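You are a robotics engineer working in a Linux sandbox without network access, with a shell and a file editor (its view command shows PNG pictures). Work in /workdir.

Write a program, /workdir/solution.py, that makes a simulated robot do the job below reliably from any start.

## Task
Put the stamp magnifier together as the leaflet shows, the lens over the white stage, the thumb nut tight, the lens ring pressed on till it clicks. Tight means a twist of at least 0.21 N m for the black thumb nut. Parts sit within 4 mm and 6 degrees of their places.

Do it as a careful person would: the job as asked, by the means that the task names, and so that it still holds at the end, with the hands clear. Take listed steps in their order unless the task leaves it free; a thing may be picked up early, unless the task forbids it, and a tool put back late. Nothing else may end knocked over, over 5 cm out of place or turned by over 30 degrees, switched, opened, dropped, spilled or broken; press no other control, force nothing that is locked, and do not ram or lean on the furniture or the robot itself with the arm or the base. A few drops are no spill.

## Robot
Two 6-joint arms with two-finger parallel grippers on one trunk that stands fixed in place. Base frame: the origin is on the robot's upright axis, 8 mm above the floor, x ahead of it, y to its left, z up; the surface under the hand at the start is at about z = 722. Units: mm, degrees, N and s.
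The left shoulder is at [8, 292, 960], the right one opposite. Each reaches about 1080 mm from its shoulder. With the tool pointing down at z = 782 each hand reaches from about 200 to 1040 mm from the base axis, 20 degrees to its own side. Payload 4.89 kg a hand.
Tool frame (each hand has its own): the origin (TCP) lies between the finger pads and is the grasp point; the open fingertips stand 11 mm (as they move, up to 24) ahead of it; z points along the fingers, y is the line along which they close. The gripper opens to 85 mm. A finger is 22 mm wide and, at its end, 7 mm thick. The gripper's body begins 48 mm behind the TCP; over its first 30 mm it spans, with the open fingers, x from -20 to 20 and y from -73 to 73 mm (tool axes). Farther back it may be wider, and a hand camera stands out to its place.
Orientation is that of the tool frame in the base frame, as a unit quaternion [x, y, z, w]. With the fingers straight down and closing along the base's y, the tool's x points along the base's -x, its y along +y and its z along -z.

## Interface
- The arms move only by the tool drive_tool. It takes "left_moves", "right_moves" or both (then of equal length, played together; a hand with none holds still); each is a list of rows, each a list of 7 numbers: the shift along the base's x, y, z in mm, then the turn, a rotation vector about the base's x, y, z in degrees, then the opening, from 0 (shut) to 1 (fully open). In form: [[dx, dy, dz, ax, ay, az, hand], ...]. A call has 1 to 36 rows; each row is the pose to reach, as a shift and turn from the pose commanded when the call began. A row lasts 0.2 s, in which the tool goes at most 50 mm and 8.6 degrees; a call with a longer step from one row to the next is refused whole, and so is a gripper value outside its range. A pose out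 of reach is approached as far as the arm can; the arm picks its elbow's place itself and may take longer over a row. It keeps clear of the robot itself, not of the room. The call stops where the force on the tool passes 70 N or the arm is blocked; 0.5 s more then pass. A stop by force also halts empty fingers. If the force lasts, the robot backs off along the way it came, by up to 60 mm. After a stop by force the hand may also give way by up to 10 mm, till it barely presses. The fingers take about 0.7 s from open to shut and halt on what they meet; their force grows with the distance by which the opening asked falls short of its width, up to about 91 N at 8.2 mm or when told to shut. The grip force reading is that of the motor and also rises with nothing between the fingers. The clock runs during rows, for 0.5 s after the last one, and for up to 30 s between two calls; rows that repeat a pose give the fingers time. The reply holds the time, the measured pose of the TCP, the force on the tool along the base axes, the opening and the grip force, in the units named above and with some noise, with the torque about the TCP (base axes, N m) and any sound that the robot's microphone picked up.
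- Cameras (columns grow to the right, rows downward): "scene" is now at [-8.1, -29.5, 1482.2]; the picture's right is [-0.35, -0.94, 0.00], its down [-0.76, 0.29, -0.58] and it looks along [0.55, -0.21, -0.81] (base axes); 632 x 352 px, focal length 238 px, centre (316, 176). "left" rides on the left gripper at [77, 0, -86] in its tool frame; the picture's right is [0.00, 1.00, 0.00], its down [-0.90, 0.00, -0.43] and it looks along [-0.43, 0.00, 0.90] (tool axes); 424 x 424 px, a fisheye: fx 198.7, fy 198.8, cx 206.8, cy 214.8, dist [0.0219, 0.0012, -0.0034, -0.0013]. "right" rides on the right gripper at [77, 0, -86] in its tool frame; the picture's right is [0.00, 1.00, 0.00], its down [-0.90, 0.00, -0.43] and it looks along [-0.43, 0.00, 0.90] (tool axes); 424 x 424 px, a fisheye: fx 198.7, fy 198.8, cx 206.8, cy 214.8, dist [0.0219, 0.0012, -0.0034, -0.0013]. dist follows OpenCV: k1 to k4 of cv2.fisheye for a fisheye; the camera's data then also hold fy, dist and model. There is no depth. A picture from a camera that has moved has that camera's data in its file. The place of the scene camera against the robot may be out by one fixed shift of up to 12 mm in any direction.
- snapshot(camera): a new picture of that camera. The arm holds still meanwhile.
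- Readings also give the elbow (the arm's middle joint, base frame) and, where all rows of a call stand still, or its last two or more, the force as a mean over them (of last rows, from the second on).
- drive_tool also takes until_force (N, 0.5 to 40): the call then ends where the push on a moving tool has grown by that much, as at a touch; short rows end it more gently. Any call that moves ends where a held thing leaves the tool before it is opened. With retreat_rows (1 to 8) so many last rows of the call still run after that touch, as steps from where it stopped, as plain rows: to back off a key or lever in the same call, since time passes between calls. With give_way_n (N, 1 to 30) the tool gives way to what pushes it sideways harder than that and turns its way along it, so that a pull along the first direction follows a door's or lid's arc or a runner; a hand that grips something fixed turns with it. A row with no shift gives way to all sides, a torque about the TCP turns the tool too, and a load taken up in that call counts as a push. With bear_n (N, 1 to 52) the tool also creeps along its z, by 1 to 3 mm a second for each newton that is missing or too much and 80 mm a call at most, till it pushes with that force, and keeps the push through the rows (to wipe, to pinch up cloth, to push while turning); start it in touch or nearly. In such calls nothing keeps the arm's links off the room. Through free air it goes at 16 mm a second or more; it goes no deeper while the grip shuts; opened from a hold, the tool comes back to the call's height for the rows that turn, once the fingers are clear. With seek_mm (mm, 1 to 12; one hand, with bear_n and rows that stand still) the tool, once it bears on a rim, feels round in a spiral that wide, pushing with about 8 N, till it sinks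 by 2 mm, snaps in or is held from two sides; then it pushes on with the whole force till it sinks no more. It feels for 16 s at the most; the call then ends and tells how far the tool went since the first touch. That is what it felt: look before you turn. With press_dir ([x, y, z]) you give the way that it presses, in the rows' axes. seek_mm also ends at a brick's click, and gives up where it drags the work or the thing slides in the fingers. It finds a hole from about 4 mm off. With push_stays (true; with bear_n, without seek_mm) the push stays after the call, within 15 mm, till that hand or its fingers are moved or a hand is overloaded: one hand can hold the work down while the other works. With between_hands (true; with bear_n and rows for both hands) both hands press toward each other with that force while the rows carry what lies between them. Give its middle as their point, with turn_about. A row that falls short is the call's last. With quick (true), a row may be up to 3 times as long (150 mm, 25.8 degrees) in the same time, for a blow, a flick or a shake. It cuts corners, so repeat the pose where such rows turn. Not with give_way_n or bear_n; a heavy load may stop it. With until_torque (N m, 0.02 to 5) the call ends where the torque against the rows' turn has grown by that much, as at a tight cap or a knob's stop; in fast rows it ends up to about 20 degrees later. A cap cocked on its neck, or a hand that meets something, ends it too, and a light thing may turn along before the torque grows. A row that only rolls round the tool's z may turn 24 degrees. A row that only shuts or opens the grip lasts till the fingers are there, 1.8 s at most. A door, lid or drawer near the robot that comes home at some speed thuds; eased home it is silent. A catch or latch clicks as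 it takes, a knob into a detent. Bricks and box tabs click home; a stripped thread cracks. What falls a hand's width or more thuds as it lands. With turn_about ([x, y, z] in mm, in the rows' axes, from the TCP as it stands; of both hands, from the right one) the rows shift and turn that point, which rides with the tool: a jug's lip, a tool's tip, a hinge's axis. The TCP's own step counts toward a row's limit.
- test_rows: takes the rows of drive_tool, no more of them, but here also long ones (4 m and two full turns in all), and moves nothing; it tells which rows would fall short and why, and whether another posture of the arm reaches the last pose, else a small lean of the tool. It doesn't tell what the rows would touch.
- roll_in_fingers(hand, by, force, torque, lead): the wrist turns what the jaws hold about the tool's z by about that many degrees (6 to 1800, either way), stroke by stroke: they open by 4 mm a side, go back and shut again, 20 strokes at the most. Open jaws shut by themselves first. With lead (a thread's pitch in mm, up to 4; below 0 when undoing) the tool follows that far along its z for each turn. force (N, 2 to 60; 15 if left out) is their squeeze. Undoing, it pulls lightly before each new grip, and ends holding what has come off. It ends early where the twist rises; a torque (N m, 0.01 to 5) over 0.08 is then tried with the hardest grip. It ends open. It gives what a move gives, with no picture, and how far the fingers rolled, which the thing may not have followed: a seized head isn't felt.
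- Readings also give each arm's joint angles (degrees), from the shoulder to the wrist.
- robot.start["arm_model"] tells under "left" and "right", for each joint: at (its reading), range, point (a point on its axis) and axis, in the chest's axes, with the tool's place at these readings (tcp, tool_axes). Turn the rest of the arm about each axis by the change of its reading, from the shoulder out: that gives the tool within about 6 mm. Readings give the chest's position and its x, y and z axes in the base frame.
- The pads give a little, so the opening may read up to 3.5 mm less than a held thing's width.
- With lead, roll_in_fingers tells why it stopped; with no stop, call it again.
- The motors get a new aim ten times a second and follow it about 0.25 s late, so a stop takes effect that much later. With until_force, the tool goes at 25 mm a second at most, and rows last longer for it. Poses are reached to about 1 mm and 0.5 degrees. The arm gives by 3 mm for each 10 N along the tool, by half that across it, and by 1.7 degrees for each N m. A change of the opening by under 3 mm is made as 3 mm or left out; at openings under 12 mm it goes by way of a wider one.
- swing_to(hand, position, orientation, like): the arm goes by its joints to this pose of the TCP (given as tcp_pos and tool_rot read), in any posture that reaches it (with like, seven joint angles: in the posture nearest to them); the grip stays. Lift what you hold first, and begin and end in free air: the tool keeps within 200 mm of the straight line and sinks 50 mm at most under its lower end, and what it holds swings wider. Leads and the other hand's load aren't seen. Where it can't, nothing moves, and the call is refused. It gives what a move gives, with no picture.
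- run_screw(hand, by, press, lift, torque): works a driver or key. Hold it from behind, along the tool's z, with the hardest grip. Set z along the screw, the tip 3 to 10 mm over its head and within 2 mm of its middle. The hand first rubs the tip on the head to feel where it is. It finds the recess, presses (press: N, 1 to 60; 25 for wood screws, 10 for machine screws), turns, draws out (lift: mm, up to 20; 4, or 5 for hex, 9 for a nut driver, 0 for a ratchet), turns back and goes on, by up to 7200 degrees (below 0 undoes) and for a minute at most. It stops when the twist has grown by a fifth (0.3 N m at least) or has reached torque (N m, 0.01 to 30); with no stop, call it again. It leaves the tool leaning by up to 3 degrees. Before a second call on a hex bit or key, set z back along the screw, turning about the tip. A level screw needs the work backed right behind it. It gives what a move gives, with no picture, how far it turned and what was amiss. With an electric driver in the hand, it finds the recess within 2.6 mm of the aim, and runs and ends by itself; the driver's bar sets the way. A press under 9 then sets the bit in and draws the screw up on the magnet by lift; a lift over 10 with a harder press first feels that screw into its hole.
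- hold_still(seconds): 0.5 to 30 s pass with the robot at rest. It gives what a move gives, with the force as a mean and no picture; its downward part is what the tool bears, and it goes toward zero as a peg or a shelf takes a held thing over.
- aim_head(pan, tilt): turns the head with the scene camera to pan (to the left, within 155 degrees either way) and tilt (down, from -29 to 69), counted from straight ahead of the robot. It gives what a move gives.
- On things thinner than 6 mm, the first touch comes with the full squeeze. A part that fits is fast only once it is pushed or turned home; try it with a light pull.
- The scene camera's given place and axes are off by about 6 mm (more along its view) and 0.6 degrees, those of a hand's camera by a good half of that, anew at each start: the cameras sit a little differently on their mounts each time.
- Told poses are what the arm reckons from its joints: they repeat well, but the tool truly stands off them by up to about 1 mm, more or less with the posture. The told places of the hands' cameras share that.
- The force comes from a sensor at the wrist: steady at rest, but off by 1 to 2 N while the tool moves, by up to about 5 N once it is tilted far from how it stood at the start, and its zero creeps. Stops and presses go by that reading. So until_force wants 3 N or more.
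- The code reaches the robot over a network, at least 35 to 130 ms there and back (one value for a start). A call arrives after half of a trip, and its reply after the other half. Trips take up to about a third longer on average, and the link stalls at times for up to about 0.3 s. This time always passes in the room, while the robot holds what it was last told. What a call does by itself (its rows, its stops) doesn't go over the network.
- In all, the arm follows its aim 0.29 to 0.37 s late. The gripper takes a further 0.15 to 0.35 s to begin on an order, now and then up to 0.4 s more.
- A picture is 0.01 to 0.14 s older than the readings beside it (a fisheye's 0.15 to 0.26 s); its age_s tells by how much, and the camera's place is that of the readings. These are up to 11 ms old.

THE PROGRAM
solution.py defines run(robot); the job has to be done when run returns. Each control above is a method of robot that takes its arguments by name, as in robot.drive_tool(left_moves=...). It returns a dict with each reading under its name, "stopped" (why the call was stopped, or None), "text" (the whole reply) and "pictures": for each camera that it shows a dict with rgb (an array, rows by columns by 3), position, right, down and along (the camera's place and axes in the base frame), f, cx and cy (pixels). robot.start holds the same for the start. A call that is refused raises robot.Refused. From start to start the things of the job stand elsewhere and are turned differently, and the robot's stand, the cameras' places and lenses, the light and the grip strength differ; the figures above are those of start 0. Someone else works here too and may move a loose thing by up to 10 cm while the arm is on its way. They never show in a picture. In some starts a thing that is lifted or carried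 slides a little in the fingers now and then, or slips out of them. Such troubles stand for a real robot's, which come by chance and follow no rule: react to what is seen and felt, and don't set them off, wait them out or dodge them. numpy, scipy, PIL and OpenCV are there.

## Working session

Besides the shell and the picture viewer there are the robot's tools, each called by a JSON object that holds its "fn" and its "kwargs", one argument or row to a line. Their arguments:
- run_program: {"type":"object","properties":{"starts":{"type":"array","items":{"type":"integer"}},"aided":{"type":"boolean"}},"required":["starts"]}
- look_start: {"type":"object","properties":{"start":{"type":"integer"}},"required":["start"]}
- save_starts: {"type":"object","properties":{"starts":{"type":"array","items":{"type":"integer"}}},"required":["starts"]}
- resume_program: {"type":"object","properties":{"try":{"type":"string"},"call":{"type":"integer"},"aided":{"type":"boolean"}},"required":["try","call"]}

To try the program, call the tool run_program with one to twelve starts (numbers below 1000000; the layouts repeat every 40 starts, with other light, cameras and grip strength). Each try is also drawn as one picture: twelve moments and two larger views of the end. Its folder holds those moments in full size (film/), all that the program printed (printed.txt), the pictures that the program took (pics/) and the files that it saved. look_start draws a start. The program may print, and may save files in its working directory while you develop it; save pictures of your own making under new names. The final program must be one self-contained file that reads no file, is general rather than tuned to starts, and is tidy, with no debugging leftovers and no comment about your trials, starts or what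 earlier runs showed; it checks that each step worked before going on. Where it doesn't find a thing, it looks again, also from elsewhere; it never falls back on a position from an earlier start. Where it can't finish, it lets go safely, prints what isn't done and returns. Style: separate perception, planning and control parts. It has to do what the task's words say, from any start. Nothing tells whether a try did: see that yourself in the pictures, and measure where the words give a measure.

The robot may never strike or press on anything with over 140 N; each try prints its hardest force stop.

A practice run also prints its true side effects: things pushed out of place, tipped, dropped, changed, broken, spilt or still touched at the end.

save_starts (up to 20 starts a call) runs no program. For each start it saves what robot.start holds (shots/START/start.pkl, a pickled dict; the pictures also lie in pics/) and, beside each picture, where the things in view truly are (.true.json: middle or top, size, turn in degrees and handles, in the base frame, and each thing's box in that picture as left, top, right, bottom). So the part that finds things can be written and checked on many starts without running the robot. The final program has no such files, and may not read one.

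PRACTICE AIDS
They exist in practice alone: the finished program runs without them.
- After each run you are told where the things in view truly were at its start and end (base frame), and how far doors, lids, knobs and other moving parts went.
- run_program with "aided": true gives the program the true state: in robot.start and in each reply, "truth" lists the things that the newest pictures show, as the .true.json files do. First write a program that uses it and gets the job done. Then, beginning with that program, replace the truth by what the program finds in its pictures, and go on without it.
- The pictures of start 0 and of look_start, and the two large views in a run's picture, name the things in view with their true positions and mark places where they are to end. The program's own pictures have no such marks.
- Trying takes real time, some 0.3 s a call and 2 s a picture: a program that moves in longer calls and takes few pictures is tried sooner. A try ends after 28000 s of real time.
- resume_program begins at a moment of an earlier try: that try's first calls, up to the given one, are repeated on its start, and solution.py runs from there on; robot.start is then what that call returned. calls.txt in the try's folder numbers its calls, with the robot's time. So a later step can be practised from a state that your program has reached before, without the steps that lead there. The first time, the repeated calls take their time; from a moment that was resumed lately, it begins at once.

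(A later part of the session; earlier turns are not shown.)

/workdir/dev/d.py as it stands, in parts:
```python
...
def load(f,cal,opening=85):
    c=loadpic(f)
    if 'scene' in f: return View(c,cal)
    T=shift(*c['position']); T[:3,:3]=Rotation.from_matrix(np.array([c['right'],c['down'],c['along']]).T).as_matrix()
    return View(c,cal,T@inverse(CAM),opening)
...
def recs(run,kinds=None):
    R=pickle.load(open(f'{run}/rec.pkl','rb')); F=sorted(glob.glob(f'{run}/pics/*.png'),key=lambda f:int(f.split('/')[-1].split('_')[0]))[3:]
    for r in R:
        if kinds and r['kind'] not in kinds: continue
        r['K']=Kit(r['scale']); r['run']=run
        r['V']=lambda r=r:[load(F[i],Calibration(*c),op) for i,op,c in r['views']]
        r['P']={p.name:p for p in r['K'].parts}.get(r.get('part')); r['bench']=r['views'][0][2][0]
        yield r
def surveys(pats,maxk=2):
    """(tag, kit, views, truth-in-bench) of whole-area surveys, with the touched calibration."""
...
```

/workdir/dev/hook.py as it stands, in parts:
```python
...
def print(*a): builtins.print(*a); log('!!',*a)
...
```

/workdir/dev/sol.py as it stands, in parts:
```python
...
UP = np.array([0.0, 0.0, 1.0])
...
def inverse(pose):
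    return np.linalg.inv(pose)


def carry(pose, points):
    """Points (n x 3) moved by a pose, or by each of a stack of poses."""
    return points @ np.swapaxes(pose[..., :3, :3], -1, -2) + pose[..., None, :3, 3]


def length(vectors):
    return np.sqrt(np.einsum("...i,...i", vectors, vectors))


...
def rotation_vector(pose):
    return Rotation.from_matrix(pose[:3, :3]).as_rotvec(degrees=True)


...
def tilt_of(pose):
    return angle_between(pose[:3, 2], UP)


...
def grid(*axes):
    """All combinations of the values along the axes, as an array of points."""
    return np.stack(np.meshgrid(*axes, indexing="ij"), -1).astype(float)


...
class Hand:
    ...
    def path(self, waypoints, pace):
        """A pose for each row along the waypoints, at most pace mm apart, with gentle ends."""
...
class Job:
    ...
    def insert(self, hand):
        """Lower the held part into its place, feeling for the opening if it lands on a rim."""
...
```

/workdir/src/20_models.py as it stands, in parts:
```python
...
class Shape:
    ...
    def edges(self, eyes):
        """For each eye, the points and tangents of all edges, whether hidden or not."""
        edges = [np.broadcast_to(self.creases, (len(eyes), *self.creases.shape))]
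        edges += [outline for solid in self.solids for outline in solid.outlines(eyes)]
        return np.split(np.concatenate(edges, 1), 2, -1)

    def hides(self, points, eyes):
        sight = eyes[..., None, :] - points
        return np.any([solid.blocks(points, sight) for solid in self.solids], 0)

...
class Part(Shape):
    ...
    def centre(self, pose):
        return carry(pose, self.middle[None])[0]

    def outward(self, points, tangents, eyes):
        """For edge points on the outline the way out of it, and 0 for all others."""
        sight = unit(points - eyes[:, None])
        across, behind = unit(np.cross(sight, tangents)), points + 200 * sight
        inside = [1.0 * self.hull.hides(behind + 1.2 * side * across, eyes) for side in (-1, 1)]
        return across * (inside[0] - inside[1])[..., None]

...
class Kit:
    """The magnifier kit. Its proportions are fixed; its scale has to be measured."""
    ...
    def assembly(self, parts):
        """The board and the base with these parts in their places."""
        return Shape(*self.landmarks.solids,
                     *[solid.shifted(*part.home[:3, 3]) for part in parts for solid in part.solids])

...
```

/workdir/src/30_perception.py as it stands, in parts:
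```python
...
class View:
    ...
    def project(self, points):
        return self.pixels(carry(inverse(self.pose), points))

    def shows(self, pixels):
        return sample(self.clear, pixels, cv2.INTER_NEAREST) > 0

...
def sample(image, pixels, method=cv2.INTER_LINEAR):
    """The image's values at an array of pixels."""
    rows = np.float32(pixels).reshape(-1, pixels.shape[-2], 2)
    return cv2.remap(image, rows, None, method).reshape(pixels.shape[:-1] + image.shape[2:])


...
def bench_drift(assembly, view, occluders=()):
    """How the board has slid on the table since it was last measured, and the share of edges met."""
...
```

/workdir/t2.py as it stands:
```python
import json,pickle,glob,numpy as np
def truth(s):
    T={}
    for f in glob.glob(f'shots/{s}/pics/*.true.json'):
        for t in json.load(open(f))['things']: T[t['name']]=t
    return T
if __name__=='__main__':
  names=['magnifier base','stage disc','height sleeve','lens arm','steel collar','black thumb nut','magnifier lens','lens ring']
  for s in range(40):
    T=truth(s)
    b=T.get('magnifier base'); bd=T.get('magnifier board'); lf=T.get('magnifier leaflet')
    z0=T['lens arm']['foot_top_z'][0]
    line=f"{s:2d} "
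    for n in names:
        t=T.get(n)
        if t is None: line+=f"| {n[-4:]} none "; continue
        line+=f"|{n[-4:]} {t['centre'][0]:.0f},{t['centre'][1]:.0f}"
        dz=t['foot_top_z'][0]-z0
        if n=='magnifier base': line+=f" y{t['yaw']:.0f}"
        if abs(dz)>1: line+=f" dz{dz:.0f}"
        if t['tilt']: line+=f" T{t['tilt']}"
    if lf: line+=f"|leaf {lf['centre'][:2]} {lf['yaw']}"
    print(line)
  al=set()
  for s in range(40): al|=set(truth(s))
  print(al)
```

View /workdir/pics/a.png

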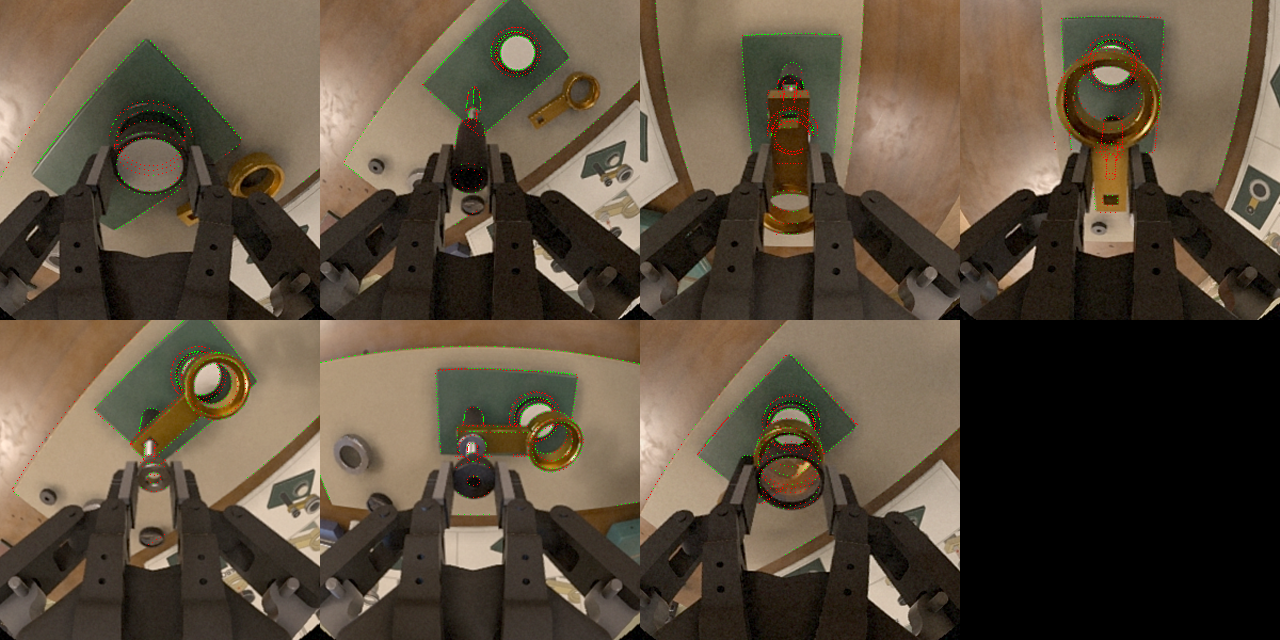

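```bash
cd /workdir && ./L 014_start15 | sed -n '5,22p' | cut -c1-120; cat /tmp/cand.log; python - <<'P'
import sys; sys.path.insert(0,'dev')
from d import *
for r in list(recs('runs/014_start15'))[1:14]:
    K=r['K']; v=r['V']()[-1]; D,s=bench_drift(K.assembly(K.parts[:r['fitted']]),v); print(r['n'],r['kind'],r['truth']['magnifier base']['centre'],r['truth']['stage disc']['centre'],D[:2,3],round(rotation_vector(D)[2],1),round(s,2))
P
sed -n '72,80p' runs/014_start15/calls.txt | cut -c1-150
```

```text
#43 inspect left e disc [-31.8 133.2 7. ] t0 sc 0.77 err [-0.3 -0.3 -1. ] T0
#48 closed 44.8 44.5 57.8 [0.3 -0.1 -0.8] 0.0
#51 hold e disc [-0.1 29.7 40.1] t0 sc 0.00 err [0.1 -0.1 -1.9] T1 44.5 None
#53 feel True [-0.1 0.1 0. ] [-0.3 -0.8 1.2]
#56 sits e disc [0.1 30.1 20.5] t1 sc 0.64 err [0.3 0.3 -0.4] T0 moved [0.1 0.2 0.7]
#60 inspect left sleeve [96.6 264. 28. ] t0 sc 0.56 err [0.6 0.1 -1. ] T0
#68 closed 20.2 20.5 75.1 [-0.6 0.3 0.1] 0.0
#71 hold sleeve [-0.4 -37.4 145.6] t0 sc 0.00 err [0.4 0.2 -1.4] T0 20.5 None
#75 feel True [0.1 -0.2 0.2] [-0.3 -0.5 1.4]
#78 sits sleeve [0.5 -38. 40.9] t1 sc 0.36 err [0.1 -0.5 -1. ] T0 moved [0.5 -0.7 0. ]
#82 inspect left ns arm [131.5 13.9 9.3] t0 sc 0.50 err [-0. -0.5 -1.6] T0
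#90 closed 20.0 20.5 64.1 [-0.3 0.4 -0.1] 2.2
#94 hold ns arm [-0.2 29. 127.2] t0 sc 0.00 err [-0.5 0.3 -0.8] T0 20.5 None
#98 feel True [0.8 -1. 11.4] [-0.5 0.6 -0.8]
#99 >> drive_tool left stopped in row 2 (left hand): it sank and bears again, or is held from two sides; the commanded p
#99 seek None [0.8 -2.6 -0.3] [-1.6 -4.5 -1.4]
#102 sits ns arm [0.3 28.3 77.8] t1 sc 0.55 err [0.1 1.6 0.3] T2 moved [0.3 -1.6 -0.4]
#107 inspect right collar [-63.7 -152.7 4.2] t0 sc 0.50 err [0.2 0.2 -0.5] T0
43 inspect [677.0, -14.0, 795.0] [673.0, 123.0, 750.0] [ 1.1  -0.66] 0.0 0.54
45 pick [677.0, -14.0, 795.0] [673.0, 123.0, 750.0] [ 0.8 -0.5] 0.1 0.53
51 hold [677.0, -14.0, 795.0] [683.0, 15.0, 784.0] [-0.02 -0.51] -0.3 0.53
56 sits [677.0, -14.0, 795.0] [683.0, 15.0, 763.0] [-0.19 -0.07] -0.2 0.58
60 inspect [677.0, -14.0, 795.0] [683.0, 15.0, 763.0] [0.11 0.18] -0.1 0.68
62 pick [677.0, -14.0, 795.0] [683.0, 15.0, 763.0] [0.46 0.14] 0.0 0.67
71 hold [677.0, -14.0, 795.0] [683.0, 15.0, 763.0] [-0.23  0.39] -0.0 0.46
78 sits [677.0, -14.0, 795.0] [683.0, 15.0, 763.0] [-0.14  0.09] -0.1 0.47
82 inspect [677.0, -14.0, 795.0] [683.0, 15.0, 763.0] [-0.27  0.2 ] -0.0 0.52
84 pick [677.0, -14.0, 795.0] [683.0, 15.0, 763.0] [-1.14  0.13] 0.4 0.54
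94 hold [677.0, -14.0, 795.0] [683.0, 15.0, 763.0] [-0.02  0.27] -0.1 0.32
102 sits [676.0, -17.0, 795.0] [683.0, 12.0, 763.0] [-0.07 -3.29] -0.1 0.38
107 inspect [676.0, -17.0, 795.0] [683.0, 12.0, 763.0] [ 1.46 -0.77] -0.0 0.64
72 160.7 s drive_tool
73 161.9 s drive_tool
74 163.2 s drive_tool
75 169.2 s drive_tool
76 170.6 s drive_tool
77 172.7 s drive_tool
78 172.8 s snapshot
79 176.0 s drive_tool
80 176.1 s snapshot
```

```bash
cd /workdir && while [ ! -f dev/cand.pkl ]; do sleep 5; grep -q Error /tmp/cand.log && break; done; cat /tmp/cand.log
cat > dev/t_feat.py <<'P'
from d import *
S={s[0]:s for s in surveys(['01[34]_*','008_*'],2)}
R=pickle.load(open('dev/cand.pkl','rb')); out=[]
for tag,(_,K,nf,V,T) in S.items():
    V=V(); seen=[]
    for r in sorted([r for r in R if r['tag']==tag],key=lambda r:-r['score']):
        p=K.parts[r['pi']]; c=p.centre(r['pose']); t=tilt_of(r['pose'])
        if r['score']<.2 or any(q==r['pi'] and length(c-cc)<8 for q,cc in seen): continue
        seen.append((r['pi'],c)); F=[]
        for i in r['views']:
            v=V[i]; eye=(inverse(r['pose'])@v.pose)[:3,3]
            def values(image,points):
                px=v.project(carry(r['pose'],points)); sh=v.shows(px)&~p.hull.hides(points,eye); return sample(image,px)[sh if sh.any() else ~sh]
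            s=values(v.tones,p.skin); above=eye[2]>p.height/2
            face=values(v.tones,grid([-1,0,1],[-1,0,1],[0]).reshape(-1,3)*p.radius/3+p.height*above*UP)
            pts,tg=p.edges(eye[None]); o=p.outward(pts,tg,eye[None]); m=length(o)>0
            a=values(v.tones,(pts+3*o)[m]); b=sample(v.tones,v.project(carry(r['pose'],(pts-1.8*o)[m])))
            F.append(np.r_[np.median(s,0),np.percentile(s[:,0],20),np.median(face[:,0]),np.median(a[:,0]),np.median(b,0),np.percentile(b[:,0],85)])
        r.update(F=np.array(F),c=c,t=t,ok=r['near']==r['pi'] and r['d']<6); out.append(r)
pickle.dump(out,open('dev/feat.pkl','wb'))
P
python dev/t_feat.py; cat > dev/t3.py <<'P'
from d import *
R=pickle.load(open('dev/feat.pkl','rb')); K=Kit(1)
print('score | skin b r y | b20 face out | inner b r y b85')
for i,p in enumerate(K.parts):
    A=[r for r in R if r['pi']==i]; G=[r for r in A if r['ok']]
    X=np.array([np.r_[r['score'],r['F'].mean(0)] for r in G]); print(p.name,len(G)); print('  min',X.min(0)); print('  max',X.max(0))
    for r in sorted([r for r in A if not r['ok']],key=lambda r:-r['score'])[:4]: print('  BAD',np.r_[r['score'],r['F'].mean(0)],r['c'][:2].round(),round(r['t']),K.parts[r['near']].name[-4:] if r['d']<30 else '')
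P
python dev/t3.py | sed -E 's/  +/ /g'
```

```text
16 7840

real	9m48.912s
user	19m8.883s
sys	0m4.632s
score | skin b r y | b20 face out | inner b r y b85
stage disc 19
 min [ 0.22 -1.05 -0.06 -0.15 -1.42 0.12 -0.95 -1.03 -0.05 -0.15 -0.72]
 max [ 0.83 -0.24 0.05 0.18 -0.67 0.78 -0.16 -0.27 0.05 0.16 0.43]
 BAD [ 0.49 -0.83 -0.01 -0.05 -1.11 -0.65 -0.2 -0.83 -0. -0.03 -0.49] [ 144. -233.] 180 lens
 BAD [ 0.49 -0.47 -0.01 -0.03 -0.81 -0.42 -0.07 -0.38 -0.01 -0.03 -0.14] [ 117. -204.] 180 lens
 BAD [ 0.49 -0.84 -0. -0.04 -1.2 -0.69 -0.24 -0.88 0.02 -0.01 -0.5 ] [ 144. -232.] 0 lens
 BAD [ 0.48 -0.83 -0.01 -0. -1.14 -0.66 -0.13 -0.78 -0.01 0.01 -0.3 ] [ 146. -219.] 0 lens
height sleeve 14
 min [ 0.24 -1.47 0.01 -0.11 -1.72 -2.85 -1.29 -1.4 0.01 -0.11 -1.22]
 max [ 0.83 -0.62 0.12 0.08 -0.94 -0.06 0.01 -0.6 0.16 0.09 -0.09]
 BAD [ 0.51 -0.79 0.26 0.91 -0.9 -0.69 -0.4 -0.79 0.27 1.02 -0.5 ] [ 73. 151.] 90 arm
 BAD [ 0.5 -0.59 0.16 0.65 -0.71 -0.47 -0.27 -0.55 0.15 0.63 -0.27] [ 73. 153.] 90 arm
 BAD [ 0.48 0.29 -0.03 -0.03 -0.11 -0.11 -0.55 0.26 -0.03 -0.03 0.38] [198. 138.] 90 
 BAD [ 0.48 -0.76 0.24 0.42 -0.86 -0.64 -0.45 -0.76 0.24 0.4 -0.67] [116. 63.] 90 arm
lens arm 15
 min [ 0.21 -0.91 -0.11 0.04 -1.31 -1.53 -0.82 -0.9 -0.09 0.12 -0.49]
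 max [ 0.57 -0.47 0.24 0.68 -0.67 0.44 -0.18 -0.47 0.23 0.7 -0.28]
 BAD [ 0.36 -0.22 -0.01 -0. -0.54 0.55 -0.14 -0.23 -0.01 -0. 0.03] [-55. 143.] 180 disc
 BAD [ 0.33 -0.24 0. 0. -0.73 -0.43 0.08 -0.3 -0. -0.01 0.1 ] [ 111. -200.] 180 lens
 BAD [ 0.33 -0.19 -0.01 -0.02 -0.59 0.46 -0.22 -0.2 -0. -0.02 0.02] [-33. 130.] 180 
 BAD [ 0.33 -0.3 -0. -0.01 -0.59 0.43 -0.17 -0.32 -0. -0.01 0. ] [-29. 131.] 180 disc
steel collar 16
 min [ 0.22 -1. -0.1 -0.21 -1.2 -1.07 -0.87 -1.08 -0.1 -0.23 -0.9 ]
 max [ 0.64 0.07 0.12 0.38 -0.22 -0.08 0.14 0.36 0.06 0.36 0.5 ]
 BAD [ 0.4 0.22 -0.05 -0.09 -0.03 0.15 -0.16 0.28 -0.06 -0.1 0.36] [206. 137.] 90 
 BAD [ 0.39 0.19 -0.04 -0.13 -0.13 0.13 -0.26 0.25 -0.05 -0.14 0.34] [196. 142.] 90 
 BAD [ 0.39 0.14 -0.04 -0.13 -0.28 0.05 -0.24 0.19 -0.04 -0.14 0.27] [196. 142.] 90 
 BAD [ 0.39 -0.66 0.2 0.51 -0.84 -0.51 -0.45 -0.69 0.26 0.81 -0.56] [89. 47.] 90 
black thumb nut 16
 min [ 0.36 -1.27 -0.02 -0.16 -1.68 -1.76 -0.81 -1.34 -0.04 -0.18 -0.98]
 max [ 0.76 -0.4 0.18 -0.01 -0.7 -0.64 0.08 -0.62 0.18 0.01 -0.55]
 BAD [ 0.35 -0.67 0.23 0.62 -0.9 -0.57 -0.42 -0.71 0.28 0.87 -0.39] [88. 52.] 90 
 BAD [ 0.35 -0.84 -0.01 -0.04 -1. -0.87 -0.64 -0.9 -0.01 -0.04 -0.72] [136. -63.] 0 ring
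 BAD [ 0.34 -1.02 0.01 -0.05 -1.73 -1.9 -0.07 -1.79 0.06 0.07 -1.2 ] [ 45. -216.] 37 ring
 BAD [ 0.34 -1.33 0.23 0.3 -1.96 -1.68 -0.91 -1.46 0.25 0.32 -1.1 ] [132. 16.] 0 arm
magnifier lens 21
 min [ 0.35 -1.1 -0.02 -0.08 -1.36 -0.87 -0.42 -1.21 -0.02 -0.09 -1.07]
 max [ 0.61 -0.61 0.05 0.06 -0.87 -0.42 -0.04 -0.68 0.07 0.06 -0.27]
 BAD [ 0.54 -0.43 -0.01 -0.08 -0.66 0.44 -0.19 -0.4 -0.02 -0.12 0.24] [-34. 133.] 18 disc
 BAD [ 0.53 -0.74 -0.01 -0.03 -1.17 0.44 -0.61 -0.39 -0.02 -0.09 0.28] [ 29. 297.] 5 disc
 BAD [ 0.53 -0.37 -0.02 -0.09 -0.61 0.46 -0.16 -0.4 -0.02 -0.13 0.27] [-34. 133.] 19 disc
 BAD [ 0.51 -0.47 0.01 -0.14 -1.03 0.54 -0.48 -0.12 -0.02 -0.15 0.44] [-65. 288.] 3 disc
lens ring 17
 min [ 0.21 -0.6 -0.05 -0.16 -0.73 -1.62 -0.47 -0.66 -0.07 -0.26 -0.58]
 max [ 0.55 -0.15 0.01 0. -0.37 -0.66 -0.03 -0.07 0.02 0. 0.17]
 BAD [ 0.43 0.17 -0.01 -0.01 -0.21 -0.01 -0.69 0.17 -0.03 -0.03 0.4 ] [206. 160.] 91 
 BAD [ 0.4 -0.31 -0.14 -0.08 -0.71 0.09 0.32 -0.4 -0.13 -0.06 -0.01] [ 230. -122.] 91 
 BAD [ 0.35 -0.08 -0.08 -0.03 -0.63 -0.24 0.2 -0.26 -0.1 -0. 0.22] [ 221. -101.] 91 
 BAD [ 0.35 -0.48 0.07 0.18 -0.75 -1.01 -0.3 -0.44 0.1 0.27 -0.26] [ 71. 206.] 0 
```

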